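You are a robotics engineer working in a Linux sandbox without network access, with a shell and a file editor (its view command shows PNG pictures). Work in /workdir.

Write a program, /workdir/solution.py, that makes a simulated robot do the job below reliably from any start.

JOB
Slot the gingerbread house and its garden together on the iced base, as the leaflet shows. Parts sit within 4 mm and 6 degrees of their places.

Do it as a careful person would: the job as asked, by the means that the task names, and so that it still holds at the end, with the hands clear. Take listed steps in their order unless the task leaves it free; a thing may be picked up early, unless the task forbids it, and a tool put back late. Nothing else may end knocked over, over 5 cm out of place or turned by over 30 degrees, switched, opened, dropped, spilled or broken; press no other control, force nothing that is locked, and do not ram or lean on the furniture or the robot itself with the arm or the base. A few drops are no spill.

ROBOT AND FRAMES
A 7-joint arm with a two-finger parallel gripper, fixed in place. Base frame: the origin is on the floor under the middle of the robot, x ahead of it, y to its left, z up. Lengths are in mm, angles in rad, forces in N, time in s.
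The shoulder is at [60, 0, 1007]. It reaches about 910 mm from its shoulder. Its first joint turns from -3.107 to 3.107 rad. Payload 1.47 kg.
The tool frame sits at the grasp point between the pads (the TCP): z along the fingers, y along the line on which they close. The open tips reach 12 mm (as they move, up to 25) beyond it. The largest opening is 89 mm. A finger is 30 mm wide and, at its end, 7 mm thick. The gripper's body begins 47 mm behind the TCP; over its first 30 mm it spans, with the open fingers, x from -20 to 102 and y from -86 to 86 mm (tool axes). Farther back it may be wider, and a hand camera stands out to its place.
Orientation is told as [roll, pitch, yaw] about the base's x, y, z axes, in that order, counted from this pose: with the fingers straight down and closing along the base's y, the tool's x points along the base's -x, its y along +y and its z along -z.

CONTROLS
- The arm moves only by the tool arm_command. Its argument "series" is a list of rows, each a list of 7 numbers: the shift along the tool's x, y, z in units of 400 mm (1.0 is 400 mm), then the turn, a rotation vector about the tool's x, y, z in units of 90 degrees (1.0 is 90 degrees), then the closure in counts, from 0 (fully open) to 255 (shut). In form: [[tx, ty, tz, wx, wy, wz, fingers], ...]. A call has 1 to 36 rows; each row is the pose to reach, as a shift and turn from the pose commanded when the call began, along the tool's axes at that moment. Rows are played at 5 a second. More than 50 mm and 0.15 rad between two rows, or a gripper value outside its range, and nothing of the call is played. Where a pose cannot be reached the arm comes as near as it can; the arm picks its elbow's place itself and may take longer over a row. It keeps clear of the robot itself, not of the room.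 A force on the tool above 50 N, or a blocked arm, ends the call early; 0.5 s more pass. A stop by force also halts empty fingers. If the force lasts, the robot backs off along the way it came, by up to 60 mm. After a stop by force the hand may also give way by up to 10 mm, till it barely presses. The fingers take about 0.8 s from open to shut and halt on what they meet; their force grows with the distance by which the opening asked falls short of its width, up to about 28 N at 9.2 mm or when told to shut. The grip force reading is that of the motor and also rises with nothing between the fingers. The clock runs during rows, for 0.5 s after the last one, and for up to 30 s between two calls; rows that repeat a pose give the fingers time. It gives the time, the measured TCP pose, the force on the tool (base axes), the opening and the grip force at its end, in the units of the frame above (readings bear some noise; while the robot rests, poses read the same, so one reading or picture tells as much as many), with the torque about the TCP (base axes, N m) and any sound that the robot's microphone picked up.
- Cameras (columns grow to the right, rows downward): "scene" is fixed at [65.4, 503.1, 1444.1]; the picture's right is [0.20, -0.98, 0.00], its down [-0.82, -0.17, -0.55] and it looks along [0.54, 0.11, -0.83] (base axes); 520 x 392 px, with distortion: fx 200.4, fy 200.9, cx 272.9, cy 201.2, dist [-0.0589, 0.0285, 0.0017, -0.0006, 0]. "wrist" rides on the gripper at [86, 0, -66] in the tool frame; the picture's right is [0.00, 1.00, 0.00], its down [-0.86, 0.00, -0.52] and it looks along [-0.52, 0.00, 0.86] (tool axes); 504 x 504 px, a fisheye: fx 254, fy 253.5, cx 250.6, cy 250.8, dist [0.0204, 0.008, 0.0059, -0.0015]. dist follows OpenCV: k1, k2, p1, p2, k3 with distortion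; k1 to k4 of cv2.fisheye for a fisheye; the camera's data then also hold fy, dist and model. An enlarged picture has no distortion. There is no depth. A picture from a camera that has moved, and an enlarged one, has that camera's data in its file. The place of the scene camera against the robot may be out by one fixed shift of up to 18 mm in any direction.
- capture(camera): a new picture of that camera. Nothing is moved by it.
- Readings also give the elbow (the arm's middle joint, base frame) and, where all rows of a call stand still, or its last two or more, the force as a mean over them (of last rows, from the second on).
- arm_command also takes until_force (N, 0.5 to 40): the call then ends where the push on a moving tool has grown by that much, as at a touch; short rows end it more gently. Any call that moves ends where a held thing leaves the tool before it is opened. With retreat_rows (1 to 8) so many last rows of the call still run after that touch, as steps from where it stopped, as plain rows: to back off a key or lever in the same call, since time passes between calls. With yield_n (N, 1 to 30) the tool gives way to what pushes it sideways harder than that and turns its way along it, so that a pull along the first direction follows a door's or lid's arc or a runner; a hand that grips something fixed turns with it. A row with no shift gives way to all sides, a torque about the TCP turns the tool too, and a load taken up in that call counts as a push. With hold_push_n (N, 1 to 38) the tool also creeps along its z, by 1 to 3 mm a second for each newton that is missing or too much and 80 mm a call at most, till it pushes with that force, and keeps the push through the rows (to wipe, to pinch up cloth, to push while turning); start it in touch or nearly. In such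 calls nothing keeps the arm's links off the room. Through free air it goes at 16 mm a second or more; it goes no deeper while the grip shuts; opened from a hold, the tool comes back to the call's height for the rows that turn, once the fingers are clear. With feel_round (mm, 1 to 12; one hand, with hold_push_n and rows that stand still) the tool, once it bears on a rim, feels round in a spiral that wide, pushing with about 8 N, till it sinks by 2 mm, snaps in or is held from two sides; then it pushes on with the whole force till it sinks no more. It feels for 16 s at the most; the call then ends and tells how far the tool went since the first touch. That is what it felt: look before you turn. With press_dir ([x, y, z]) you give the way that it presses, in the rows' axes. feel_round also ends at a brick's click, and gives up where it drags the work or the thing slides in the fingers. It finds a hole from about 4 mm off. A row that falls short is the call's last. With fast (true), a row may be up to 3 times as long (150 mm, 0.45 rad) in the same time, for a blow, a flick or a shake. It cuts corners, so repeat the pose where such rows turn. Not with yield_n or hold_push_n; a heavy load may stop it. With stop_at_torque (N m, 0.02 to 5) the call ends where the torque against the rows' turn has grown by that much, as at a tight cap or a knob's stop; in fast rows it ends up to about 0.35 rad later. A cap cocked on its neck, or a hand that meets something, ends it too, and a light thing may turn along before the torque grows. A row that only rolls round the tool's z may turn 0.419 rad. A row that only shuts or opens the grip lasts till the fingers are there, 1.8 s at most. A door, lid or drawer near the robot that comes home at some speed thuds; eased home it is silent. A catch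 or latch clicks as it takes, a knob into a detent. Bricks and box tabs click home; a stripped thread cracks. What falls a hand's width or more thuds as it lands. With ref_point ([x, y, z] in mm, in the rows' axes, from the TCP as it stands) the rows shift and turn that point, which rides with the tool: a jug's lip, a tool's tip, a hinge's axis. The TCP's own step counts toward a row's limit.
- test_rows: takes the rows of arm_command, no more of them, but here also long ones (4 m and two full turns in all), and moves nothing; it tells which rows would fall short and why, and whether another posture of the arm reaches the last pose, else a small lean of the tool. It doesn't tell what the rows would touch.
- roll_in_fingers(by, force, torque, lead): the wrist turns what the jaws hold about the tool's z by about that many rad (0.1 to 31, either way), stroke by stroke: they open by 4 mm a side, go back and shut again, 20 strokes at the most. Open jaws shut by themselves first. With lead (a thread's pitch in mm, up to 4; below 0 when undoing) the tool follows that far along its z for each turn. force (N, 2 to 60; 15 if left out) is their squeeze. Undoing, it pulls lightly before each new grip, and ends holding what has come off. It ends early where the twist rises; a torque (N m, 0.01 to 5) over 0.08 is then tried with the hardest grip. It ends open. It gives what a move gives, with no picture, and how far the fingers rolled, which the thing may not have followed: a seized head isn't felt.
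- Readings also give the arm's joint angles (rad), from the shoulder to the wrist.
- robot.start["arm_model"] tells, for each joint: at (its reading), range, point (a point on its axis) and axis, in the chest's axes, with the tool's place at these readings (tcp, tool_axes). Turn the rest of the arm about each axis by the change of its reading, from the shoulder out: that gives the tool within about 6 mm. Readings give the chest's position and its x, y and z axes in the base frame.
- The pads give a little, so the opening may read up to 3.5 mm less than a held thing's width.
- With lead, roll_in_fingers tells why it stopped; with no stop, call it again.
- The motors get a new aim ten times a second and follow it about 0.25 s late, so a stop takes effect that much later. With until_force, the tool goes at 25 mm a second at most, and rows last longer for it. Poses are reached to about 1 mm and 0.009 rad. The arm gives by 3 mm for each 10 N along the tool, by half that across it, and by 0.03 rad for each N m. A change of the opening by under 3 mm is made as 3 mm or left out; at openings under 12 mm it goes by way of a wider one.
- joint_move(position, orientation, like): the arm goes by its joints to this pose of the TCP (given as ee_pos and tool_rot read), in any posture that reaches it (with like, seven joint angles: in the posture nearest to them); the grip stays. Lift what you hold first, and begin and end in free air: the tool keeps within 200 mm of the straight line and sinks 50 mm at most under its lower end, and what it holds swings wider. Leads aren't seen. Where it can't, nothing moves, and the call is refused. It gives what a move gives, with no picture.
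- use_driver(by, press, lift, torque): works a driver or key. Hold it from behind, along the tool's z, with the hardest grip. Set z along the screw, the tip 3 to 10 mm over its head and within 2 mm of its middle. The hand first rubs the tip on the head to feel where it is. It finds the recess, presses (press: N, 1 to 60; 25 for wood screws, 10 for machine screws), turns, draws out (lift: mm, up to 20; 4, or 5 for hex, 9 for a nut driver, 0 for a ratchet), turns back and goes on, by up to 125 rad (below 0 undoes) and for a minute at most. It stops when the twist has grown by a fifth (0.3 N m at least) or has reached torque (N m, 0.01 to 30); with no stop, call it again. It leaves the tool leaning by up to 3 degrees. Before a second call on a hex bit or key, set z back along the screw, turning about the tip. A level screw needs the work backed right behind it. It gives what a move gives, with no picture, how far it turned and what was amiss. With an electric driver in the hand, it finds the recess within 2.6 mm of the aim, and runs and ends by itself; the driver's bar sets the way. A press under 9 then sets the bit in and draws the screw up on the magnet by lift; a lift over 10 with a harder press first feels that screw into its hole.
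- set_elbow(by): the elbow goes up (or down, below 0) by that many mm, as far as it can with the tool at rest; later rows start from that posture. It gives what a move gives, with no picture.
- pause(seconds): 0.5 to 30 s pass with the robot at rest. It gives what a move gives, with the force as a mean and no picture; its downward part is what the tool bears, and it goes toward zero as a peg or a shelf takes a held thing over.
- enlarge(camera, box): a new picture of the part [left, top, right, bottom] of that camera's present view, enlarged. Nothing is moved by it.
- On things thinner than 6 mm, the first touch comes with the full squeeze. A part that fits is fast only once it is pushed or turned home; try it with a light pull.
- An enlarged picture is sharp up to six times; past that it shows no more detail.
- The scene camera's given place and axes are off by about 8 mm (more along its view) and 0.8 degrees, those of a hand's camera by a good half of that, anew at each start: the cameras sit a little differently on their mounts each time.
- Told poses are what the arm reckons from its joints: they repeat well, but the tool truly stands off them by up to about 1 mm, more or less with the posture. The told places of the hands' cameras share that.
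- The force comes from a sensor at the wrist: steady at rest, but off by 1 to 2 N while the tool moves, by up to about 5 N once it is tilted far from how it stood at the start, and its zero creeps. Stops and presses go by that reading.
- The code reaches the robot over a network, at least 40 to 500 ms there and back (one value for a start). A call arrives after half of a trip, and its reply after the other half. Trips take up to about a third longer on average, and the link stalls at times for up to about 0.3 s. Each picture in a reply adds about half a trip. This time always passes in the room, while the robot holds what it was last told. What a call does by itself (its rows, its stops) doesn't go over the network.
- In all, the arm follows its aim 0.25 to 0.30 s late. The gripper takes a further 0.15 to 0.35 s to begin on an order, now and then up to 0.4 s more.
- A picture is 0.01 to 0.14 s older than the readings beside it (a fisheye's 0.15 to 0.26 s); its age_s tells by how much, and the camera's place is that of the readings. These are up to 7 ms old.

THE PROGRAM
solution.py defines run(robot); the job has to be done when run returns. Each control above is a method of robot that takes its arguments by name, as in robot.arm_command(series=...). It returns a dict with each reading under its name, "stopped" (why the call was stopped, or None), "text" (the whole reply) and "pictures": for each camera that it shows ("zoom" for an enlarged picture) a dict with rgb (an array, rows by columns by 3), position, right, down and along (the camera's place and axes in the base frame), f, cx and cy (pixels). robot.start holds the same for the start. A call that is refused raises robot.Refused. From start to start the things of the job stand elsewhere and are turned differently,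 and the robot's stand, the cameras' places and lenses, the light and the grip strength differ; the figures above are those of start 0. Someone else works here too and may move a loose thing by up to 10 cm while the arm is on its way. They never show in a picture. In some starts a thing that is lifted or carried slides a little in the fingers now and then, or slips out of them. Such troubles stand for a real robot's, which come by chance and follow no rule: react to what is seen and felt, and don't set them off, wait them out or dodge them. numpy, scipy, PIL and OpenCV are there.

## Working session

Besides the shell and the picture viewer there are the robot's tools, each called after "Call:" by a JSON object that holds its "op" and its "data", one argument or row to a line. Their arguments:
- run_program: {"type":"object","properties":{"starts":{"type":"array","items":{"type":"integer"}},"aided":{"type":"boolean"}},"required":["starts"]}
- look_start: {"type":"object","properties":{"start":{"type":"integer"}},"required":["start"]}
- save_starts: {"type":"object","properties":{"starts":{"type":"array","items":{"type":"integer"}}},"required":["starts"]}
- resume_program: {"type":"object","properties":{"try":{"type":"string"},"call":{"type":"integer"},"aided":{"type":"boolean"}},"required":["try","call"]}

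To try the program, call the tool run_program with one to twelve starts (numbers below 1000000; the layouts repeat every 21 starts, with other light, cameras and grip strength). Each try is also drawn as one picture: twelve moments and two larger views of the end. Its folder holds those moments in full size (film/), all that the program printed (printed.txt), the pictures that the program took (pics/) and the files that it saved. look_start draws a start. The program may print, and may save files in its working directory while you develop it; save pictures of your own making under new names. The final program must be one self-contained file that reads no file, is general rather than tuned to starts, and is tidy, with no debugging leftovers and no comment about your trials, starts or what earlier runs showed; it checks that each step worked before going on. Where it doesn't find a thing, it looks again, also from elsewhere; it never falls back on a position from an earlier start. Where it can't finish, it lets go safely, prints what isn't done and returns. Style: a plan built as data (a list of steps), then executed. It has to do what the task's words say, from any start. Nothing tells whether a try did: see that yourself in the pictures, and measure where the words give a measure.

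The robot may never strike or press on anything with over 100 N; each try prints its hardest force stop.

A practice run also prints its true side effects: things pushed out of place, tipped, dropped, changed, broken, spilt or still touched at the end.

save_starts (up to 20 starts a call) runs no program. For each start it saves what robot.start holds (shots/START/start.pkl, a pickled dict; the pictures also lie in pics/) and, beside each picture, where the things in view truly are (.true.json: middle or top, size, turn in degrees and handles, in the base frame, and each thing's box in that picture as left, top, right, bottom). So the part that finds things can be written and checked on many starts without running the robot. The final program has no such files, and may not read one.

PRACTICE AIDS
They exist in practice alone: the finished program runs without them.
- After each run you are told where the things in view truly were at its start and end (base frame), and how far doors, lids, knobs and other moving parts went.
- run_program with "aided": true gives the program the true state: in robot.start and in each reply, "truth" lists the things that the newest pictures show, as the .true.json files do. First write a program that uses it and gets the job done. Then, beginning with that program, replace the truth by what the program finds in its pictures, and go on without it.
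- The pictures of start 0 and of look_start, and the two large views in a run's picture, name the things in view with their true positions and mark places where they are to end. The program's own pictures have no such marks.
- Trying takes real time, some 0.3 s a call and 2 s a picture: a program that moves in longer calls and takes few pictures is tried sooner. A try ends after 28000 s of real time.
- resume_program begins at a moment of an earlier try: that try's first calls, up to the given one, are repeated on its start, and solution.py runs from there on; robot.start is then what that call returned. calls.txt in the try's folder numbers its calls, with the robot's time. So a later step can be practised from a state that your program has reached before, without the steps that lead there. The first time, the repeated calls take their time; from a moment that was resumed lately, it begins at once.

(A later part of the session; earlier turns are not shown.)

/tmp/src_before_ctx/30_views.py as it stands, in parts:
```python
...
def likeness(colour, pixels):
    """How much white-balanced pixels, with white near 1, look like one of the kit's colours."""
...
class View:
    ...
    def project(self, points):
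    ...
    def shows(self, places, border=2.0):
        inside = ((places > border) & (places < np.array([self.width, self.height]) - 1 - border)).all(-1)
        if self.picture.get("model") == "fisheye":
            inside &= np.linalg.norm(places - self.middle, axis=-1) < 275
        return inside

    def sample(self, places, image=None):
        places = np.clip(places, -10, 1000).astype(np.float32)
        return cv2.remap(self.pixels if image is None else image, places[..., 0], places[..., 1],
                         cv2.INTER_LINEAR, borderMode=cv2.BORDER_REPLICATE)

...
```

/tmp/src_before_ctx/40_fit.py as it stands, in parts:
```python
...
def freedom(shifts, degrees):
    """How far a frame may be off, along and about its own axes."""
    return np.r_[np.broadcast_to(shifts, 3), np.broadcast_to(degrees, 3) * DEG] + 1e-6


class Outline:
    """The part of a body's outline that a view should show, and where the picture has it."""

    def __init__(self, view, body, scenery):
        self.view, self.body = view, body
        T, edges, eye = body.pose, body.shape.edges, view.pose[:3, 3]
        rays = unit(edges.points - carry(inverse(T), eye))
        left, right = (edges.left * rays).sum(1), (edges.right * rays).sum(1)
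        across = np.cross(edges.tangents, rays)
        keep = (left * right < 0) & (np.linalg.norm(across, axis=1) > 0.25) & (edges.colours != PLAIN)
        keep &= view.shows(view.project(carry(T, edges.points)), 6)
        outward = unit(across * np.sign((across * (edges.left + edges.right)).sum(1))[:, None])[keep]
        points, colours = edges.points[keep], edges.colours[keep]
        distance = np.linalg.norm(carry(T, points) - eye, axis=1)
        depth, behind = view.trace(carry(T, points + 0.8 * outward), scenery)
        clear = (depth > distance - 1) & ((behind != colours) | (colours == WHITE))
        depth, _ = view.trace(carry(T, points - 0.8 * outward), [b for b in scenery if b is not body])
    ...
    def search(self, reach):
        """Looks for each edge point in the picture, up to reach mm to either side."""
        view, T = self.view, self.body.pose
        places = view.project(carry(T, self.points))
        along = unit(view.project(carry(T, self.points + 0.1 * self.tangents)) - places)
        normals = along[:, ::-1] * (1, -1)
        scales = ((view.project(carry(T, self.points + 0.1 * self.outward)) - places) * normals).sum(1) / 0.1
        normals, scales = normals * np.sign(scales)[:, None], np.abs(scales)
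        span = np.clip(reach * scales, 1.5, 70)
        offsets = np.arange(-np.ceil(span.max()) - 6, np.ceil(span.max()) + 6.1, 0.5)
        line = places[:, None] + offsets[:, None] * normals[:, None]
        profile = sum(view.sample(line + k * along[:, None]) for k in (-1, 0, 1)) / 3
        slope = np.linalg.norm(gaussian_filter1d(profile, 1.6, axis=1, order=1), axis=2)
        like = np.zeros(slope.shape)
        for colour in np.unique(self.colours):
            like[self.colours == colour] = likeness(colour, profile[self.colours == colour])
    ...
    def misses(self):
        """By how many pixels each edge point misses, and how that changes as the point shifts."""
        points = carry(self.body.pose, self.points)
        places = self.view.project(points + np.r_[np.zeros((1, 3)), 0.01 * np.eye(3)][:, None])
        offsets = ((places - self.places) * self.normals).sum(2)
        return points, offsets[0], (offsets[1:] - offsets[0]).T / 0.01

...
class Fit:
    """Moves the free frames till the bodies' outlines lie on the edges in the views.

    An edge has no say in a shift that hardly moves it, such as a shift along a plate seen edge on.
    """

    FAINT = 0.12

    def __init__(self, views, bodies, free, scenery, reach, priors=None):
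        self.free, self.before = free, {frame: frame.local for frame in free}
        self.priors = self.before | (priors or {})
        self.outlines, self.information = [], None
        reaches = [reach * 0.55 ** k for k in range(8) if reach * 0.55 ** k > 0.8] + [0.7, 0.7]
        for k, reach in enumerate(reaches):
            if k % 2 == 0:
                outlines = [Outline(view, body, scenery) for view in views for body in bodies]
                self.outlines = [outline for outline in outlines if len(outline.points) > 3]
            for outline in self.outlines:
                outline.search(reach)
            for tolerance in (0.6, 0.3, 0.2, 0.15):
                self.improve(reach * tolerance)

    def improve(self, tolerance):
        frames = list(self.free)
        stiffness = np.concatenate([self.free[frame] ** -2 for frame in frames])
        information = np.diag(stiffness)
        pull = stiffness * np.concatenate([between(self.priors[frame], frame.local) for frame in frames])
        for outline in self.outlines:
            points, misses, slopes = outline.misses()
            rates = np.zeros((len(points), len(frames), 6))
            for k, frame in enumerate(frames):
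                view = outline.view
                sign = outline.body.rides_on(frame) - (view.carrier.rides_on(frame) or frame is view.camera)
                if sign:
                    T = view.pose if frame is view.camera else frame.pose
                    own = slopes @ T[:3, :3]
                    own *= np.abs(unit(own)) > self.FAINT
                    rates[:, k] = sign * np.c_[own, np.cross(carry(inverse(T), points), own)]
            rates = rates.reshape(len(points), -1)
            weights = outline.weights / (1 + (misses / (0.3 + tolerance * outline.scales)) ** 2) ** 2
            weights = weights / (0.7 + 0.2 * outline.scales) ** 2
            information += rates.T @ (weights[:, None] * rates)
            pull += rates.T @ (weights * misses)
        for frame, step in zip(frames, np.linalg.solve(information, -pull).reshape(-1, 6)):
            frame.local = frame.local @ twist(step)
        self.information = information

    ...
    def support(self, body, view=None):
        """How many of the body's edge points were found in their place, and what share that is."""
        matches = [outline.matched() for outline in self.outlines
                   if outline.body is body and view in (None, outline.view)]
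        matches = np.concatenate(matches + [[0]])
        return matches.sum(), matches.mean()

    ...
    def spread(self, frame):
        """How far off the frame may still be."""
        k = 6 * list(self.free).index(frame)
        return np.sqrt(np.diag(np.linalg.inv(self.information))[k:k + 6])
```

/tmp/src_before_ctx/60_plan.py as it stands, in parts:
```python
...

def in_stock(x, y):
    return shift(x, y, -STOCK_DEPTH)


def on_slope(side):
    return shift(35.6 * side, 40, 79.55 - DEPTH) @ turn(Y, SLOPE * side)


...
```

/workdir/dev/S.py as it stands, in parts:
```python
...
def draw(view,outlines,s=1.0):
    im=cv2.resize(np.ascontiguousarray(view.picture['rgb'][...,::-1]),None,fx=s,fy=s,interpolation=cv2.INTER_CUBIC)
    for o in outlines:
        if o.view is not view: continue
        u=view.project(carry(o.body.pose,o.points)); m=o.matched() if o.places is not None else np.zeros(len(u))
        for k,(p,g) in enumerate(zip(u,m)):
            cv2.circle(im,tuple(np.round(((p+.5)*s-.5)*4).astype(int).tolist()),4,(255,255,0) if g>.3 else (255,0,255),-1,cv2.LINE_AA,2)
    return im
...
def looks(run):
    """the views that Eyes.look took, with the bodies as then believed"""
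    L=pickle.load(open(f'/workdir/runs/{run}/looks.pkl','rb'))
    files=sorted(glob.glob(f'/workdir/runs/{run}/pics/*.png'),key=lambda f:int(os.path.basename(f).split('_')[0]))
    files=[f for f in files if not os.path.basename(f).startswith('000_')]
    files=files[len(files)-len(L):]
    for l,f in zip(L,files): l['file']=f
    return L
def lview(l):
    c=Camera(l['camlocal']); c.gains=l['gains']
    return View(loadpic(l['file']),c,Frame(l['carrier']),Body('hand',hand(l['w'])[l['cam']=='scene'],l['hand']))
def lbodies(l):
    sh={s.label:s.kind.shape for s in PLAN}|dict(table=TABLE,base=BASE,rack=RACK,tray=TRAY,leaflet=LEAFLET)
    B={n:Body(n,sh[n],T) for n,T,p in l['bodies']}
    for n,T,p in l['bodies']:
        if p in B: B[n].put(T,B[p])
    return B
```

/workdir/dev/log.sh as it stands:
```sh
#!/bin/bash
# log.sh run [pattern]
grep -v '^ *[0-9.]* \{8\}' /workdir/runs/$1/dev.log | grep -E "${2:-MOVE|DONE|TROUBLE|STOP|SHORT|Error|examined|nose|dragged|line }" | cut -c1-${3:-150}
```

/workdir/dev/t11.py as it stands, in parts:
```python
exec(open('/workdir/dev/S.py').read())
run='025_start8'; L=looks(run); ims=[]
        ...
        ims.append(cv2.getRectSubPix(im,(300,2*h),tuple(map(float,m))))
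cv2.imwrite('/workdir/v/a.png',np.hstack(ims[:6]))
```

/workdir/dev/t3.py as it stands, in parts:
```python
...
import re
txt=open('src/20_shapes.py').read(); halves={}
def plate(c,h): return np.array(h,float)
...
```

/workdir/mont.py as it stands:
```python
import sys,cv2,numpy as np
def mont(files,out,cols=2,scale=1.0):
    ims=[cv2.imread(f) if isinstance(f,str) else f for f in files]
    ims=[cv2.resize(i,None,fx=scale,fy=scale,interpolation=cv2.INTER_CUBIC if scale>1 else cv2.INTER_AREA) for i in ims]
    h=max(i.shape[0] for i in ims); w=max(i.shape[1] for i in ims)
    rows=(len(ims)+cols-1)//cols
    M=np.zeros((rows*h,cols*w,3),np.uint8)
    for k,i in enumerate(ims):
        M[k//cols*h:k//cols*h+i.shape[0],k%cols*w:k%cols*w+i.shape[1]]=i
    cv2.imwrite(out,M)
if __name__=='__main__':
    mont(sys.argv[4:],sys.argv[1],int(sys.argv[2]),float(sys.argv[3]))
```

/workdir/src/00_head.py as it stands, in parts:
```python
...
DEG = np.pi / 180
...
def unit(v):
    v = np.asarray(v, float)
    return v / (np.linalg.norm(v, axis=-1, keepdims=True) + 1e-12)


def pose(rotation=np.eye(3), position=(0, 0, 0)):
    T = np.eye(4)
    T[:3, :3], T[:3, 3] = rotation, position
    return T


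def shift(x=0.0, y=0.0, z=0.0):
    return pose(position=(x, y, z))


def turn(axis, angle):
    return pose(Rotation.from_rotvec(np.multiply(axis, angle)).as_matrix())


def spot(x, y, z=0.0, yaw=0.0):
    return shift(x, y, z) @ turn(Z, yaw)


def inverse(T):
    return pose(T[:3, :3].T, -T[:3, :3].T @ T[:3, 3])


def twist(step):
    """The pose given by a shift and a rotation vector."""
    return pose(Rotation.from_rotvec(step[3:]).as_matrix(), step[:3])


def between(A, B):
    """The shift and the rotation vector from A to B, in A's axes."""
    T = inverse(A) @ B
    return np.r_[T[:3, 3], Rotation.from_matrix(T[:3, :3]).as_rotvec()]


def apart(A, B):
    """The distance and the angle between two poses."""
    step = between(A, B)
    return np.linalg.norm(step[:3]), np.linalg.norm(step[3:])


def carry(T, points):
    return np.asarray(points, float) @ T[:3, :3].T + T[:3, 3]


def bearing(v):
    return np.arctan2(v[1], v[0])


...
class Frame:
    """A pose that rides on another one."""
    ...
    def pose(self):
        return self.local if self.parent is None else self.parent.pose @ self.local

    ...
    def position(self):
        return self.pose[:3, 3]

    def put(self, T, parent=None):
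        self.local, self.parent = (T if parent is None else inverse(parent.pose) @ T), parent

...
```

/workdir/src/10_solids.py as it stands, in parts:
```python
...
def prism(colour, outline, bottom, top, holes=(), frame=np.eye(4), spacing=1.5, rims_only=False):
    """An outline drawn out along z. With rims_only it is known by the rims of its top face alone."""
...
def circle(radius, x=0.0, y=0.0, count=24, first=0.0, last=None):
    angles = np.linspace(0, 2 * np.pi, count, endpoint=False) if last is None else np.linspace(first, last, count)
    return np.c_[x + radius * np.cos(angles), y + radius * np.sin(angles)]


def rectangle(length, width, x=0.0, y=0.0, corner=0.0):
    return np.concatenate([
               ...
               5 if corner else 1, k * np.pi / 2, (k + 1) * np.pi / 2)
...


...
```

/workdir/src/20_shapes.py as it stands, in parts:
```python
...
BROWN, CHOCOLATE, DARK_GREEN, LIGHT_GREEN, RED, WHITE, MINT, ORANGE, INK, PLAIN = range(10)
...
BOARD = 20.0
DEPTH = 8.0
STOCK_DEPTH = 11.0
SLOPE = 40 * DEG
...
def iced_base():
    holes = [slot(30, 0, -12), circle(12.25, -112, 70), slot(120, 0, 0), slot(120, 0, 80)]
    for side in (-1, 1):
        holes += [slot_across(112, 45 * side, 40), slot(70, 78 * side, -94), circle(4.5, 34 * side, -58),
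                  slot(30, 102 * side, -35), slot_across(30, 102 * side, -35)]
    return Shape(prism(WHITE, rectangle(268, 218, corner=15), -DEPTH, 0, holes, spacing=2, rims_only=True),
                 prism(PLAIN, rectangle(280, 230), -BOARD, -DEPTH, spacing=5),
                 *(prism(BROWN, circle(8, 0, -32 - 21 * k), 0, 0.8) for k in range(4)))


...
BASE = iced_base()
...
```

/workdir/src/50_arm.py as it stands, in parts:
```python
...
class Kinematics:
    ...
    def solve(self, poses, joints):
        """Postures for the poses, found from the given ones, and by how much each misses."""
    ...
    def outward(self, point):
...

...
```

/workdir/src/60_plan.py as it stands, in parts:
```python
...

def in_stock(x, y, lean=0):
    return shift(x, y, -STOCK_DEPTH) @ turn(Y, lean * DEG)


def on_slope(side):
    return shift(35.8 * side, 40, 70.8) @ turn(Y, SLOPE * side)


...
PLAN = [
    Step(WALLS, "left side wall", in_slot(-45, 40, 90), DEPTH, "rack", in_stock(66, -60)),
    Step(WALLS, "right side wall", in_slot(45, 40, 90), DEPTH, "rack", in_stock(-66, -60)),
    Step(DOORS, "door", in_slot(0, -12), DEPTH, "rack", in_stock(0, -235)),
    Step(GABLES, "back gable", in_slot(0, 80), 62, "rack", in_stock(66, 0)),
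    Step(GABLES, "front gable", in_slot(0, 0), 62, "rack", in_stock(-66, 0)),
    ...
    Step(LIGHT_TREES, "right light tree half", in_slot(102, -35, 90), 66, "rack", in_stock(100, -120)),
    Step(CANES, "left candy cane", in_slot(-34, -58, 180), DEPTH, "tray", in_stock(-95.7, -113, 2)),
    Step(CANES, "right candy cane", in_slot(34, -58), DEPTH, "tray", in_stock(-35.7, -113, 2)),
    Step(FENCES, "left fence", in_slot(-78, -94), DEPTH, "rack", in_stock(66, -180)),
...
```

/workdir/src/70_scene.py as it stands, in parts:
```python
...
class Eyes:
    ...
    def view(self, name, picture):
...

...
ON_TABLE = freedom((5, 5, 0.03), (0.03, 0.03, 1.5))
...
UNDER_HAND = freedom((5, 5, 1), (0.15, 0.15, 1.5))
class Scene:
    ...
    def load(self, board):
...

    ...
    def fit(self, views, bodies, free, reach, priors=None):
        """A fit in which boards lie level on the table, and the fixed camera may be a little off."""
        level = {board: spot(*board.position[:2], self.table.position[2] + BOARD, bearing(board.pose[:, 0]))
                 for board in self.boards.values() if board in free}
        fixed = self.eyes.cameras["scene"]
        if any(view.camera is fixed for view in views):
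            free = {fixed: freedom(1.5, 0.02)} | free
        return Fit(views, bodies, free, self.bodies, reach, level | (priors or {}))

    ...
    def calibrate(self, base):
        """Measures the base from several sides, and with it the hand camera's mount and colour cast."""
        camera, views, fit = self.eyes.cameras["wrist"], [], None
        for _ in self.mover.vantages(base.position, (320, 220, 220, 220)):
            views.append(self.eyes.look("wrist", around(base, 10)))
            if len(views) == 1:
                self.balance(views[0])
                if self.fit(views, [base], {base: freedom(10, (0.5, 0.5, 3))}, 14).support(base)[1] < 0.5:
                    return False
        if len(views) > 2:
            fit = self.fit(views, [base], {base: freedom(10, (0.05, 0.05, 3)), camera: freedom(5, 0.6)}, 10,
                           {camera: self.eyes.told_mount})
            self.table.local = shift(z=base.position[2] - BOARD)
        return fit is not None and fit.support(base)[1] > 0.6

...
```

```bash
cd /workdir; cp -r src /tmp/src_ctx7; python3 - <<'E'
import sys; sys.path.insert(0,'/workdir/dev'); from ed import sub
sub('40_fit.py','''    """The part of a body's outline that a view should show, and where the picture has it."""

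    def __init__(self, view, body, scenery):
        self.view, self.body = view, body
''','''    """The part of a body's outline that a view should show, and where the picture has it.

    A bright ground eats into an outline and a dark one adds to it: it has grown by that many mm.
    """

    def __init__(self, view, body, scenery, growth):
        self.view, self.body, self.growth = view, body, growth
''')
sub('40_fit.py','''        view, T = self.view, self.body.pose
        places = view.project(carry(T, self.points))
        along = unit(view.project(carry(T, self.points + 0.1 * self.tangents)) - places)
        normals = along[:, ::-1] * (1, -1)
        scales = ((view.project(carry(T, self.points + 0.1 * self.outward)) - places) * normals).sum(1) / 0.1
''','''        view, T, points = self.view, self.body.pose, self.points + self.growth * self.outward
        places = view.project(carry(T, points))
        along = unit(view.project(carry(T, points + 0.1 * self.tangents)) - places)
        normals = along[:, ::-1] * (1, -1)
        scales = ((view.project(carry(T, points + 0.1 * self.outward)) - places) * normals).sum(1) / 0.1
''')
sub('40_fit.py','''        points = carry(self.body.pose, self.points)
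        places = self.view.project(points + np''','''        points = carry(self.body.pose, self.points + self.growth * self.outward)
        places = self.view.project(points + np''')
sub('40_fit.py','''    FAINT = 0.12
''','''    FAINT, GROWTH = 0.12, 0.15
''')
sub('40_fit.py','''                outlines = [Outline(view, body, scenery) for view in views for body in bodies]
''','''                growths = {(outline.view, outline.body): outline.growth for outline in self.outlines}
                outlines = [Outline(*pair, scenery, growths.get(pair, 0)) for pair in product(views, bodies)]
''')
sub('40_fit.py','''        frames = list(self.free)
        stiffness = np.concatenate([self.free[frame] ** -2 for frame in frames])
        information = np.diag(stiffness)
        pull = stiffness * np.concatenate([between(self.priors[frame], frame.local) for frame in frames])
        for outline in self.outlines:
''','''        frames, growths = list(self.free), [outline.growth for outline in self.outlines]
        stiffness = np.concatenate([self.free[frame] for frame in frames] + [[self.GROWTH] * len(growths)]) ** -2
        information = np.diag(stiffness)
        pull = stiffness * np.concatenate([between(self.priors[frame], frame.local) for frame in frames] + [growths])
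        for outline, which in zip(self.outlines, np.eye(len(growths))):
''')
sub('40_fit.py','''            rates = rates.reshape(len(points), -1)
''','''            rates = np.c_[rates.reshape(len(points), -1), np.outer(outline.scales, which)]
''')
sub('40_fit.py','''        for frame, step in zip(frames, np.linalg.solve(information, -pull).reshape(-1, 6)):
            frame.local = frame.local @ twist(step)
''','''        steps, grown = np.split(np.linalg.solve(information, -pull), [6 * len(frames)])
        for frame, step in zip(frames, steps.reshape(-1, 6)):
            frame.local = frame.local @ twist(step)
        for outline, step in zip(self.outlines, grown):
            outline.growth = np.clip(outline.growth + step, -0.7, 0.4)
''')
E
cat > dev/t12.py <<'E'
exec(open('/workdir/dev/S.py').read())
ims=[]
for run in sys.argv[1:]:
  L=looks(run); seen={}
  for k,l in enumerate(L):
    held=[n for n,T,p in l['bodies'] if p=='held']
    if l['cam']=='wrist' and held and l['w']<7 and seen.get(held[0],0)<2:
        if held[0] not in seen: first=inverse(l['hand'])@lbodies(l)[held[0]].pose
        seen[held[0]]=seen.get(held[0],0)+1
        v,B=lview(l),lbodies(l); c=B[held[0]]; base=B['base']
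        T=l['hand']@first; h=Frame(pose(T[:3,:3],carry(l['hand'],(0,0,15)))); c.put(T,h); H0=h.local
        f=Fit([v],[base,c],{base:UNDER_HAND,h:freedom((1.5,.4,.02),(.15,.02,.15))},list(B.values()),5)
        print(run,l['t'],held[0],np.round(f.support(c),2),between(H0,h.local)[:2]*np.sign(T[:3,:2].T@l['hand'][:3,:2]).diagonal(),'sd',f.spread(h)[:2],'g',np.round([o.growth for o in f.outlines],2))
        if len(ims)<6:
            ims.append(draw(v,f.outlines,2)[:700,380:620])
cv2.imwrite('/workdir/v/a.png',np.hstack(ims))
E
python3 dev/t12.py 025_start8 025_start0 2>&1 | cut -c1-130
```

```text
025_start8 98.5 left side wall [111.7    0.77] [ 0.32 -0.11] sd [1.18 0.11] g [ 0.12 -0.29]
025_start8 102.2 left side wall [125.58   0.85] [0.02 0.05] sd [1.1  0.11] g [ 0.11 -0.35]
025_start8 179.7 right side wall [98.79  0.68] [-0.77  0.07] sd [0.44 0.11] g [ 0.15 -0.48]
025_start8 183.8 right side wall [95.01  0.66] [-0.   -0.19] sd [1.5  0.11] g [ 0.12 -0.23]
025_start8 261.6 door [21.59  0.86] [-1.34  0.25] sd [0.28 0.13] g [ 0.07 -0.17]
025_start8 265.3 door [3.   0.33] [ 0.   -0.14] sd [1.5  0.23] g [0.03 0.02]
025_start8 309.5 back gable [103.     0.94] [0.02 0.19] sd [1.49 0.12] g [ 0.18 -0.34]
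025_start8 320.1 back gable [100.6    0.84] [0.09 0.23] sd [0.24 0.11] g [ 0.09 -0.29]
025_start8 365.9 front gable [133.23   0.94] [0.5 0.2] sd [0.23 0.14] g [ 0.12 -0.26]
025_start8 376.5 front gable [56.86  0.74] [-0.    0.22] sd [1.5  0.14] g [ 0.08 -0.16]
025_start8 609.3 left dark tree half [70.78  0.82] [0.42 0.19] sd [0.36 0.12] g [ 0.03 -0.31]
025_start8 613.4 left dark tree half [51.23  0.58] [0.38 0.47] sd [0.35 0.1 ] g [ 0.03 -0.3 ]
025_start8 699.2 right dark tree half [49.41  0.56] [0.64 0.55] sd [0.38 0.1 ] g [ 0.05 -0.35]
025_start8 703.2 right dark tree half [63.55  0.73] [0.56 0.5 ] sd [0.36 0.1 ] g [ 0.02 -0.39]
025_start8 743.4 left light tree half [135.42   0.93] [-0.12  0.15] sd [0.27 0.11] g [ 0.11 -0.46]
025_start8 754.7 left light tree half [108.57   0.88] [0.65 0.17] sd [0.44 0.12] g [-0.11 -0.42]
025_start8 793.9 right light tree half [140.68   0.98] [1.01 0.17] sd [0.27 0.11] g [ 0.16 -0.42]
025_start8 804.7 right light tree half [122.37   0.92] [1.51 0.22] sd [0.48 0.11] g [-0.2  -0.41]
025_start0 115.0 left side wall [99.6   0.99] [ 0.24 -0.35] sd [0.21 0.1 ] g [-0.01 -0.4 ]
025_start0 119.6 left side wall [99.82  0.99] [ 0.33 -0.38] sd [0.22 0.1 ] g [-0.01 -0.41]
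025_start0 168.4 right side wall [98.    0.99] [ 0.18 -0.3 ] sd [0.18 0.11] g [ 0.01 -0.08]
025_start0 173.2 right side wall [97.81  0.99] [ 0.17 -0.35] sd [0.17 0.1 ] g [ 0.   -0.14]
025_start0 224.1 door [18.38  0.74] [-0.21 -0.1 ] sd [1.27 0.12] g [-0.02  0.07]
025_start0 228.5 door [4.   0.36] [0.   0.35] sd [1.5  0.25] g [-0.03  0.05]
025_start0 286.6 back gable [92.69  0.94] [ 0.26 -0.19] sd [0.28 0.13] g [-0.02  0.04]
025_start0 298.5 back gable [67.44  0.92] [-1.26 -0.43] sd [0.27 0.1 ] g [-0.02 -0.16]
025_start0 338.8 front gable [121.58   0.94] [ 0.75 -0.28] sd [0.9  0.11] g [-0.02 -0.25]
025_start0 354.4 front gable [82.69  0.92] [-0.75 -0.4 ] sd [0.25 0.13] g [-0.04 -0.2 ]
025_start0 684.0 left dark tree half [70.88  0.86] [-0.08 -0.41] sd [0.29 0.08] g [-0.06 -0.16]
025_start0 689.1 left dark tree half [73.57  0.91] [-0.05 -0.44] sd [0.29 0.09] g [-0.07 -0.19]
025_start0 735.8 right dark tree half [70.98  0.87] [ 0.45 -0.4 ] sd [0.31 0.07] g [-0.06 -0.16]
025_start0 740.9 right dark tree half [69.85  0.85] [ 0.46 -0.43] sd [0.29 0.08] g [-0.07 -0.17]
```

View /workdir/v/a.png

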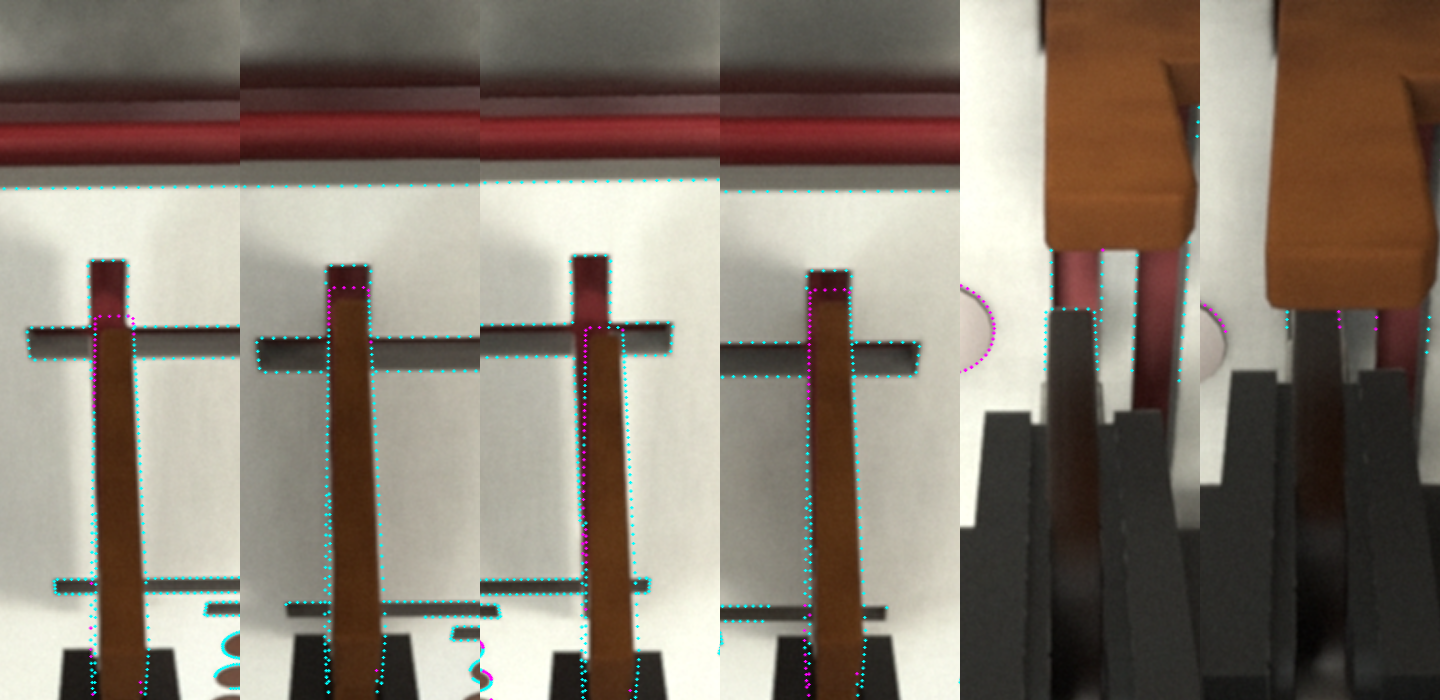

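```bash
cd /workdir; cat > dev/t13.py <<'E'
exec(open('/workdir/dev/S.py').read())
L=looks('025_start8')
for l in L:
  if l['cam']=='wrist' and min(abs(l['t']-t) for t in (102.2,183.8))<0.1:
    held=[n for n,T,p in l['bodies'] if p=='held']
    v,B=lview(l),lbodies(l); c=B[held[0]]
    o=Outline(v,c,list(B.values()),0); o.search(5)
    sel=np.abs(o.outward[:,1])<0.5
    pts,m,sl=o.misses()
    print(np.c_[o.points[sel],o.weights[sel],m[sel]/o.scales[sel],o.scales[sel]])
    k=np.flatnonzero(sel&(o.points[:,2]<1))[1]
    p=v.project(pts[k]); px=v.sample((p+np.arange(-14,6,1.)[:,None]*o.normals[k])[None])[0]
    print(np.c_[px,likeness(BROWN,px)].T)
E
python3 dev/t13.py
```

```text
[[ 56.     2.25  62.     1.     0.4    2.53]
 [ 56.     0.75  62.     1.     0.34   2.53]
 [-56.     2.25  -0.     0.38   1.79   3.47]
 [-56.     0.75  -0.     0.14   1.7    3.47]
 [-56.    -0.75   0.     0.44   1.54   3.47]
 [-56.    -2.25   0.     0.    -3.22   3.47]]
[[0.33 0.33 0.33 0.35 0.34 0.35 0.35 0.34 0.32 0.31 0.3  0.29 0.27 0.27 0.27 0.26 0.26 0.26 0.26 0.27]
 [0.18 0.19 0.19 0.19 0.19 0.2  0.2  0.19 0.17 0.15 0.14 0.12 0.11 0.12 0.12 0.12 0.11 0.11 0.11 0.11]
 [0.09 0.09 0.09 0.1  0.09 0.1  0.11 0.11 0.11 0.12 0.13 0.13 0.12 0.12 0.12 0.12 0.11 0.11 0.12 0.12]
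 [1.   1.   1.   1.   1.   1.   1.   1.   1.   0.05 0.   0.   0.   0.   0.   0.   0.   0.   0.   0.  ]]
[[ 56.     2.25  -0.     0.     9.     3.47]
 [ 56.     0.75  -0.     0.45   1.67   3.47]
 [ 56.    -0.75   0.     0.54   1.6    3.47]
 [ 56.    -2.25   0.     0.31   1.61   3.47]
 [-56.    -0.75  62.     1.     0.82   2.53]
 [-56.    -2.25  62.     1.     0.89   2.53]]
[[0.37 0.37 0.36 0.35 0.35 0.36 0.35 0.34 0.31 0.28 0.27 0.26 0.25 0.25 0.25 0.24 0.24 0.24 0.24 0.24]
 [0.21 0.21 0.21 0.2  0.2  0.21 0.2  0.18 0.16 0.13 0.11 0.1  0.09 0.09 0.09 0.09 0.08 0.08 0.08 0.09]
 [0.12 0.12 0.11 0.11 0.11 0.12 0.13 0.12 0.11 0.1  0.1  0.1  0.09 0.09 0.09 0.09 0.09 0.09 0.08 0.09]
 [1.   1.   1.   1.   1.   1.   1.   1.   0.81 0.   0.   0.   0.   0.   0.   0.   0.   0.   0.   0.  ]]
```

```bash
cd /workdir; cat > dev/t14.py <<'E'
exec(open('/workdir/dev/S.py').read())
for run in ('020_start0','020_start4','020_start5','020_start8','016_start2','025_start0','025_start8'):
    L=looks(run); l=L[len(L)//2]; B=lbodies(l)
    print(run,[(n,round(B[n].position[2],2)) for n in ('table','base','rack','tray')])
d=json.load(open('/workdir/shots/8/pics/000_scene.true.json'))
for x in (d if isinstance(d,list) else d['things']): print({k:v for k,v in x.items() if k!='box'})
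E
python3 dev/t14.py | cut -c1-200
```

```text
020_start0 [('table', np.float64(741.36)), ('base', np.float64(761.35)), ('rack', np.float64(761.35)), ('tray', np.float64(761.35))]
020_start4 [('table', np.float64(740.79)), ('base', np.float64(760.79)), ('rack', np.float64(760.79)), ('tray', np.float64(760.79))]
020_start5 [('table', np.float64(740.53)), ('base', np.float64(761.02)), ('rack', np.float64(760.53)), ('tray', np.float64(759.62))]
020_start8 [('table', np.float64(741.34)), ('base', np.float64(761.34)), ('rack', np.float64(761.34)), ('tray', np.float64(759.37))]
016_start2 [('table', np.float64(740.38)), ('base', np.float64(760.0)), ('rack', np.float64(759.72)), ('tray', np.float64(759.38))]
025_start0 [('table', np.float64(740.98)), ('base', np.float64(760.98)), ('rack', np.float64(760.97)), ('tray', np.float64(759.78))]
025_start8 [('table', np.float64(741.92)), ('base', np.float64(761.7)), ('rack', np.float64(761.92)), ('tray', np.float64(761.92))]
{'name': 'iced house base', 'centre': [530.0, 199.0, 750.0], 'size': [280.0, 230.0, 21.0], 'yaw': -53.0, 'tilt': 0, 'foot_top_z': [740.0, 761.0]}
{'name': 'gingerbread side wall', 'centre': [385.0, 606.0, 780.0], 'size': [112.0, 6.0, 62.0], 'yaw': -57.0, 'tilt': 0, 'foot_top_z': [749.0, 811.0]}
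{'name': 'gingerbread gable', 'centre': [435.0, 639.0, 803.0], 'size': [120.0, 6.0, 108.0], 'yaw': -57.0, 'tilt': 0, 'foot_top_z': [749.0, 857.0]}
{'name': 'dark tree half', 'centre': [316.0, 602.0, 782.0], 'size': [54.0, 6.0, 66.0], 'yaw': -57.0, 'tilt': 0, 'foot_top_z': [749.0, 815.0]}
{'name': 'light tree half', 'centre': [389.0, 489.0, 787.0], 'size': [54.0, 6.0, 76.0], 'yaw': -57.0, 'tilt': 0, 'foot_top_z': [749.0, 825.0]}
{'name': 'gingerbread fence', 'centre': [284.0, 540.0, 767.0], 'size': [70.0, 6.0, 36.0], 'yaw': -57.0, 'tilt': 0, 'foot_top_z': [749.0, 785.0]}
{'name': 'gingerbread roof panel', 'centre': [752.0, 79.0, 772.0], 'size': [90.0, 124.0, 24.0], 'yaw': -45.0, 'tilt': 0, 'foot_top_z': [760.0, 784.0]}
{'name': 'candy cane', 'centre': [657.0, 15.0, 782.0], 'size': [28.0, 8.0, 66.0], 'yaw': -45.0, 'tilt': 2, 'foot_top_z': [748.0, 816.0]}
{'name': 'gingerbread side wall', 'centre': [457.0, 495.0, 780.0], 'size': [112.0, 6.0, 62.0], 'yaw': -57.0, 'tilt': 0, 'foot_top_z': [749.0, 811.0]}
{'name': 'gingerbread gable', 'centre': [507.0, 528.0, 803.0], 'size': [120.0, 6.0, 108.0], 'yaw': -57.0, 'tilt': 0, 'foot_top_z': [749.0, 857.0]}
{'name': 'dark tree half', 'centre': [352.0, 546.0, 782.0], 'size': [54.0, 6.0, 66.0], 'yaw': -57.0, 'tilt': 0, 'foot_top_z': [749.0, 815.0]}
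{'name': 'light tree half', 'centre': [425.0, 434.0, 787.0], 'size': [54.0, 6.0, 76.0], 'yaw': -57.0, 'tilt': 0, 'foot_top_z': [749.0, 825.0]}
{'name': 'gingerbread fence', 'centre': [356.0, 430.0, 767.0], 'size': [70.0, 6.0, 36.0], 'yaw': -57.0, 'tilt': 0, 'foot_top_z': [749.0, 785.0]}
{'name': 'gingerbread roof panel', 'centre': [843.0, -11.0, 772.0], 'size': [90.0, 124.0, 24.0], 'yaw': -45.0, 'tilt': 0, 'foot_top_z': [760.0, 784.0]}
{'name': 'candy cane', 'centre': [699.0, -28.0, 782.0], 'size': [28.0, 8.0, 66.0], 'yaw': -45.0, 'tilt': 2, 'foot_top_z': [748.0, 816.0]}
{'name': 'chocolate door', 'centre': [274.0, 455.0, 773.0], 'size': [30.0, 6.0, 49.0], 'yaw': -57.0, 'tilt': 0, 'foot_top_z': [749.0, 798.0]}
```

```bash
cd /workdir; python3 - <<'E'
import sys; sys.path.insert(0,'/workdir/dev'); from ed import sub
sub('20_shapes.py','DEPTH = 8.0\n','DEPTH = 9.0\n')
sub('20_shapes.py','prism(PLAIN, rectangle(280, 230), -BOARD, -DEPTH, spacing=5)','prism(PLAIN, rectangle(280, 230), -BOARD - 1, -DEPTH, spacing=5)')
sub('20_shapes.py','prism(BROWN, circle(8, 0, -32 - 21 * k), 0, 0.8)','prism(BROWN, circle(8, 0, -32 - 21 * k), -0.5, 0.3)')
sub('60_plan.py','40, 70.8) @','40, 69.8) @')
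sub('60_plan.py','''def in_stock(x, y, lean=0):
    return shift(x, y, -STOCK_DEPTH) @ turn(Y, lean * DEG)
''','''def in_stock(x, y):
    return shift(x, y, -STOCK_DEPTH)


def in_hole(x, y):
    return shift(x, y, -STOCK_DEPTH - 1) @ turn(Y, 2 * DEG)
''')
sub('60_plan.py','in_stock(-95.7, -113, 2)','in_hole(-95.7, -113)')
sub('60_plan.py','in_stock(-35.7, -113, 2)','in_hole(-35.7, -113)')
sub('70_scene.py','''        level = {board: spot(*board.position[:2], self.table.position[2] + BOARD, bearing(board.pose[:, 0]))
                 for board in self.boards.values() if board in free}
''','''        level = {board: spot(*board.position[:2], self.table.position[2] - board.shape.low[2], bearing(board.pose[:, 0]))
                 for board in self.boards.values() if board in free}
''')
sub('70_scene.py','shift(z=base.position[2] - BOARD)','shift(z=base.position[2] + BASE.low[2])')
E
cat > dev/t14.py <<'E'
exec(open('/workdir/dev/S.py').read())
ims=[]
for run in ('025_start0','025_start8','020_start4','020_start8'):
    L=looks(run); log=open(f'/workdir/runs/{run}/dev.log').read().split('\n'); name=None
    for line in log:
        w=line.split()
        if len(w)>2 and w[1]=='MOVE': name=' '.join(w[2:])
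        if len(w)>2 and w[1]=='examined' and name in ('left side wall','door','back gable','left roof panel','right roof panel','chimney','left light tree half','snowman'):
            t=float(w[0]); ls=[l for l in L if l['t']<=t+.05][-2:]
            vs=[lview(l) for l in ls]; B=lbodies(ls[-1]); base=B['base']
            step={s.label:s for s in PLAN}
            for n,b in B.items():
                if b.parent is base and n!='snowman': b.local=min((step[n].place@y for y in step[n].kind.symmetries),key=lambda T:apart(T,b.local)[1])
            c=B[name]; T0=c.local
            f=Fit(vs,[base]+[b for b in B.values() if b.parent is base],{c:step[name].kind.misfit,base:freedom((5,5,1),(.03,.03,1.5))}|{v.carrier:freedom(.5,.12) for v in vs},list(B.values()),6)
            print(run,name,np.round(f.support(c),2),between(T0,c.local)*[1,1,1,57,57,57],'g',np.round([o.growth for o in f.outlines if o.body is c],2))
            if name=='chimney':
                for v in vs:
                    im=draw(v,f.outlines,1); ims.append(im)
mont(ims[:6],'/workdir/v/a.png',3)
E
python3 dev/t14.py | cut -c1-200
```

```text
025_start0 left side wall [433.94   0.97] [-0.2  -0.5   0.    0.01  0.1   0.14] g [-0.29 -0.18]
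025_start0 door [119.32   0.74] [ 0.05  0.36 -0.15 -0.34 -1.    0.09] g [-0.06 -0.06]
025_start0 back gable [252.71   0.94] [ 0.19 -0.43  0.01 -0.34 -0.01  0.1 ] g [-0.03 -0.12]
025_start0 snowman [311.87   0.93] [-0.17  0.01  0.39 -0.02  1.   -0.91] g [-0.03  0.01]
025_start0 left roof panel [448.06   0.92] [-0.39  0.01 -0.78  0.15  0.7  -0.04] g [-0.13 -0.18]
025_start0 right roof panel [346.25   0.82] [-0.35  0.3  -1.19  0.14  1.81 -0.2 ] g [-0.07 -0.01]
025_start0 chimney [173.09   0.79] [ 0.11 -5.55  0.21 -0.1   0.16 -0.19] g [ 0.16 -0.25]
025_start0 chimney [198.05   0.84] [-0.09 -5.91  0.22 -0.23 -0.05 -0.6 ] g [-0.23 -0.28]
025_start0 chimney [197.23   0.9 ] [ 0.1   0.65  0.25 -0.16  0.16 -0.15] g [ 0.15 -0.25]Traceback (most recent call last):
  File "/workdir/dev/t14.py", line 14, in <module>
    c=B[name]; T0=c.local
      ~^^^^^^
KeyError: 'left light tree half'
```

View /workdir/v/a.png

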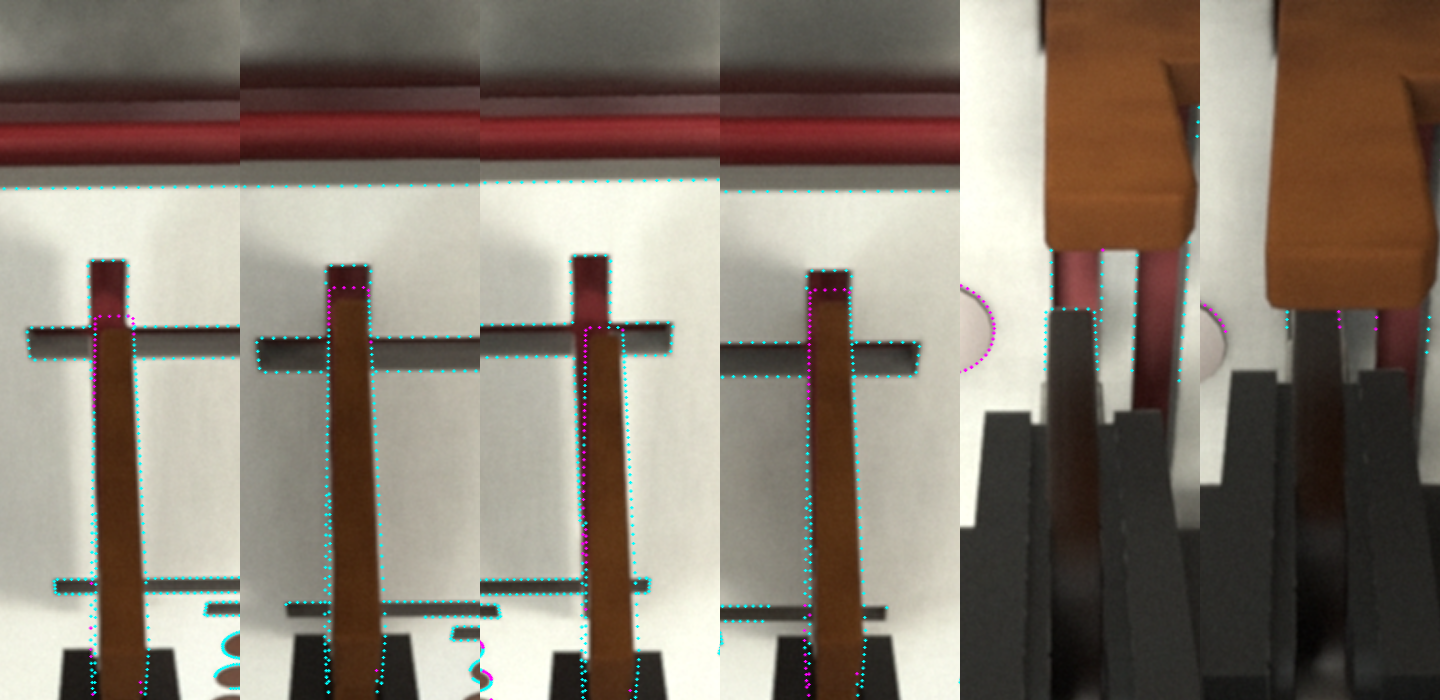

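```bash
cd /workdir; sed -i "s/vs=\[lview(l) for l in ls\]; B=lbodies(ls\[-1\]); base=B\['base'\]/vs=[lview(l) for l in ls]; B=lbodies(ls[-1]); base=B['base']\n            if name not in B: continue/; s/'left side wall','door','back gable',//" dev/t14.py; python3 dev/t14.py | cut -c1-200
```

```text
025_start0 snowman [311.87   0.93] [-0.17  0.01  0.39 -0.02  1.   -0.91] g [-0.03  0.01]
025_start0 left roof panel [448.06   0.92] [-0.39  0.01 -0.78  0.15  0.7  -0.04] g [-0.13 -0.18]
025_start0 right roof panel [346.25   0.82] [-0.35  0.3  -1.19  0.14  1.81 -0.2 ] g [-0.07 -0.01]
025_start0 chimney [173.09   0.79] [ 0.11 -5.55  0.21 -0.1   0.16 -0.19] g [ 0.16 -0.25]
025_start0 chimney [198.05   0.84] [-0.09 -5.91  0.22 -0.23 -0.05 -0.6 ] g [-0.23 -0.28]
025_start0 chimney [197.23   0.9 ] [ 0.1   0.65  0.25 -0.16  0.16 -0.15] g [ 0.15 -0.25]
025_start8 snowman [288.4    0.85] [-0.68 -0.08  0.29  0.41  0.38 -1.17] g [-0.13 -0.1 ]
025_start8 left roof panel [380.27   0.75] [ 0.52 -0.13 -0.9   0.24  0.15 -0.08] g [-0.07 -0.09]
025_start8 right roof panel [313.3    0.77] [ 0.18 -0.62 -0.23  0.04  0.68 -0.13] g [-0.03 -0.19]
025_start8 chimney [184.67   0.85] [-0.08 -2.11  0.33 -0.17 -0.11 -0.06] g [ 0.18 -0.22]
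025_start8 left light tree half [209.5    0.82] [ 0.62  0.82  0.02  0.19 -0.19 -0.44] g [-0.29  0.02]
020_start4 snowman [294.98   0.89] [0.16 1.43 0.36 1.21 0.4  2.6 ] g [-0.07 -0.03]
020_start4 left roof panel [454.95   0.92] [-0.05  1.23 -0.36 -0.36  0.66  0.5 ] g [-0.12 -0.24]
020_start4 right roof panel [293.74   0.91] [ 0.14  0.81 -0.2   0.34 -1.34  0.45] g [0.08 0.1 ]
020_start4 chimney [203.03   0.88] [-0.42 -1.01  1.15  0.04  0.33 -0.11] g [ 0.05 -0.61]
020_start4 left light tree half [237.59   0.9 ] [-0.2  -0.19  0.07  0.09  0.31 -0.75] g [-0.18 -0.01]
020_start8 snowman [276.07   0.81] [ 0.57  1.77  0.38  1.37 -0.06 -3.3 ] g [-0.1  -0.13]
020_start8 left roof panel [376.1    0.74] [ 0.53 -0.3  -0.8   0.14 -0.03 -0.08] g [-0.11 -0.12]
020_start8 right roof panel [349.04   0.82] [-0.56 -0.18 -0.56 -0.2   0.65 -0.21] g [-0.03 -0.34]
020_start8 chimney [166.58   0.74] [ 0.34 -3.42  0.39 -0.24  0.21 -0.06] g [ 0.17 -0.08]
020_start8 chimney [170.73   0.76] [ 0.8  -1.86  0.28 -0.22  0.23  0.07] g [ 0.19 -0.08]
020_start8 chimney [165.42   0.74] [-0.01 -0.44  0.48 -0.12  0.06 -0.26] g [ 0.15 -0.12]
020_start8 chimney [160.85   0.71] [-0.04 -0.58  0.56 -0.15  0.09 -0.33] g [ 0.14 -0.15]
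020_start8 chimney [166.05   0.74] [-0.11 -0.99  0.64 -0.15  0.11 -0.33] g [ 0.13 -0.15]
020_start8 chimney [164.9    0.73] [-0.06 -1.06  0.49 -0.21  0.09 -0.41] g [ 0.14 -0.11]
```

View /workdir/v/a.png

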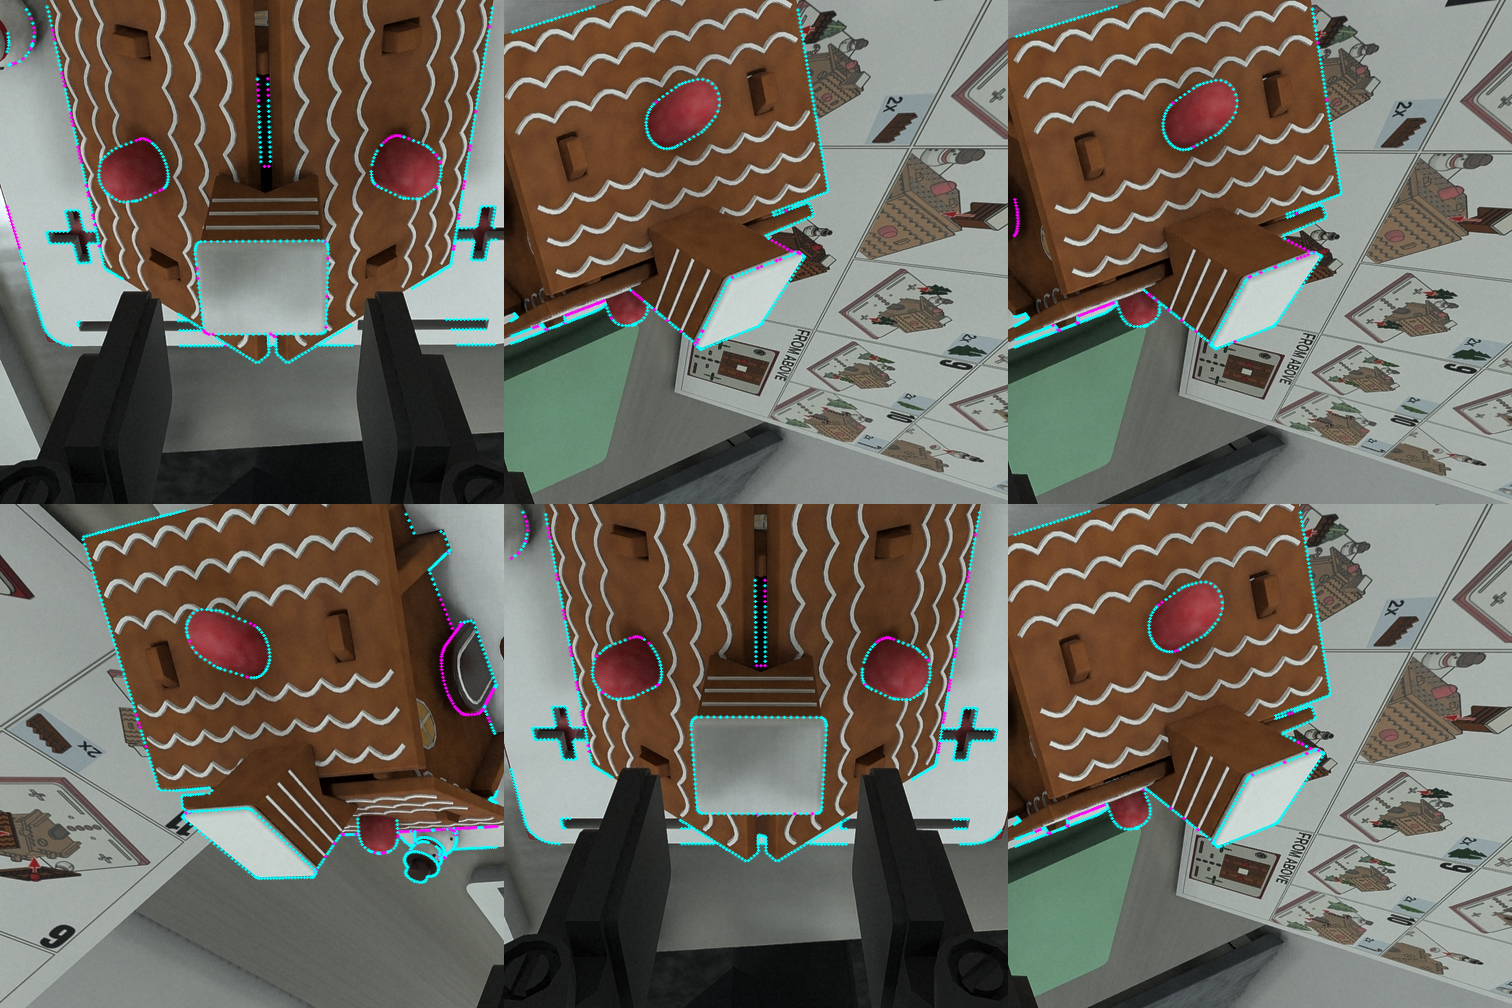

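```bash
cd /workdir; cat > dev/t15.py <<'E'
exec(open('/workdir/dev/S.py').read())
ims=[]
for run in ('025_start0','025_start8','020_start4','020_start8'):
    L=looks(run); log=open(f'/workdir/runs/{run}/dev.log').read().split('\n')
    t=[float(x.split()[0]) for x in log if 'MOVE chimney' in x][0]
    ls=[l for l in L if l['t']>t+.05 and l['cam']=='wrist' and not any(p=='held' for n,T,p in l['bodies'])][:2]
    ls=[l for l in ls if l['t']<t+25]
    first=[l for l in L if l['t']<120 and l['cam']=='wrist' and any(n=='tray' for n,T,p in l['bodies'])]
    B=lbodies(ls[-1]); tray=B['tray']; c=B['chimney']
    first=[l for l in first if lview(l).shows(lview(l).project(c.position[None]))[0] and lview(l).picture.get('model')!='fisheye' and np.linalg.norm(lview(l).pose[:2,3]-tray.position[:2])<250][-1:]
    vs=[lview(l) for l in first+ls]
    z=lbodies(first[0])['table'].position[2]-1+20
    tray.local=spot(*tray.position[:2],z,bearing(tray.pose[:,0])); T0=c.local
    f=Fit(vs,[tray,c],{c:freedom((2,2,3),(.05,.05,3)),tray:ON_TABLE},list(B.values()),5)
    print(run,len(vs),np.round(f.support(c),2),between(T0,c.local)*[1,1,1,57,57,57],f.spread(c)[:3],'g',np.round([o.growth for o in f.outlines if o.body is c],2))
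    ims.append(draw(vs[-1],f.outlines,1))
mont(ims[:6],'/workdir/v/a.png',4)
E
python3 dev/t15.py | cut -c1-200; grep -A14 "MOVE chimney" runs/025_start0/dev.log | cut -c1-160 | head -5;  dev/log.sh 025_start0 "PROBE|MOVE" | grep -A3 "MOVE chimney"; dev/log.sh 020_start4 "PROBE|MOVE|guarded" | grep -A6 "MOVE chimney"
```

```text
025_start0 3 [448.07   0.86] [ 0.13  1.25  0.06 -0.01  0.    0.35] [0.13 0.28 0.44] g [-0.    0.01  0.09]
025_start8 3 [356.26   0.73] [ 0.51  1.21 -0.57 -0.    0.   -0.13] [0.14 0.12 0.17] g [ 0.25 -0.09 -0.06]
020_start4 3 [461.49   0.91] [-0.83 -1.2  -1.8  -0.01 -0.   -0.32] [0.16 0.22 0.37] g [0.11 0.16 0.18]
020_start8 3 [411.6    0.78] [ 1.86  0.42  0.68 -0.01  0.    0.16] [0.15 0.15 0.17] g [-0.01 -0.1  -0.13]
 558.3 MOVE chimney
 558.3   grip (array([ 0.,  0., 34.]), array([0., 1., 0.]), 'lean 0 0 cost 0.3') 0.5s
 561.9   route [0. 0. 0.] [ 0. -0.  0.] 0.1s
 566.7   fit066 0.2s tray 140/0.99 chimney 99/0.58 left_candy_cane 19/0.38 right_candy_cane 110/0.52
 566.7         tray [-0.56  0.65  0.01  0.01 -0.   -0.02] 
 558.3 MOVE chimney
 596.2   PROBE [0. 0.] at [-0.28  0.23  3.93 -0.18 -0.13 -0.03] F [-0.51  0.17  2.1 ] end 0.0
 652.7   PROBE [0. 0.] at [-0.13  0.26  0.53 -0.03 -0.1   0.07] F [-0.32 -0.38  0.4 ] end 0.0
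 660.8 MOVE left dark tree half
 507.2 MOVE chimney
 521.1   guarded True None [0.0, 0.2, 0.1]
 532.5   guarded True [ 0.15  0.04 10.8  -0.08  0.08  0.06] [0.1, 0.4, 0.3]
 536.2   guarded False [ 0.07  0.57  2.33 -0.02  0.13  0.07] [-0.2, 0.5, 0.3]
 542.2 MOVE left dark tree half
 557.5   guarded True None [-0.3, 0.1, 0.3]
 568.6   guarded True [-0.27  0.08 13.   -0.03  0.2   0.06] [0.0, 0.5, 0.4]
```

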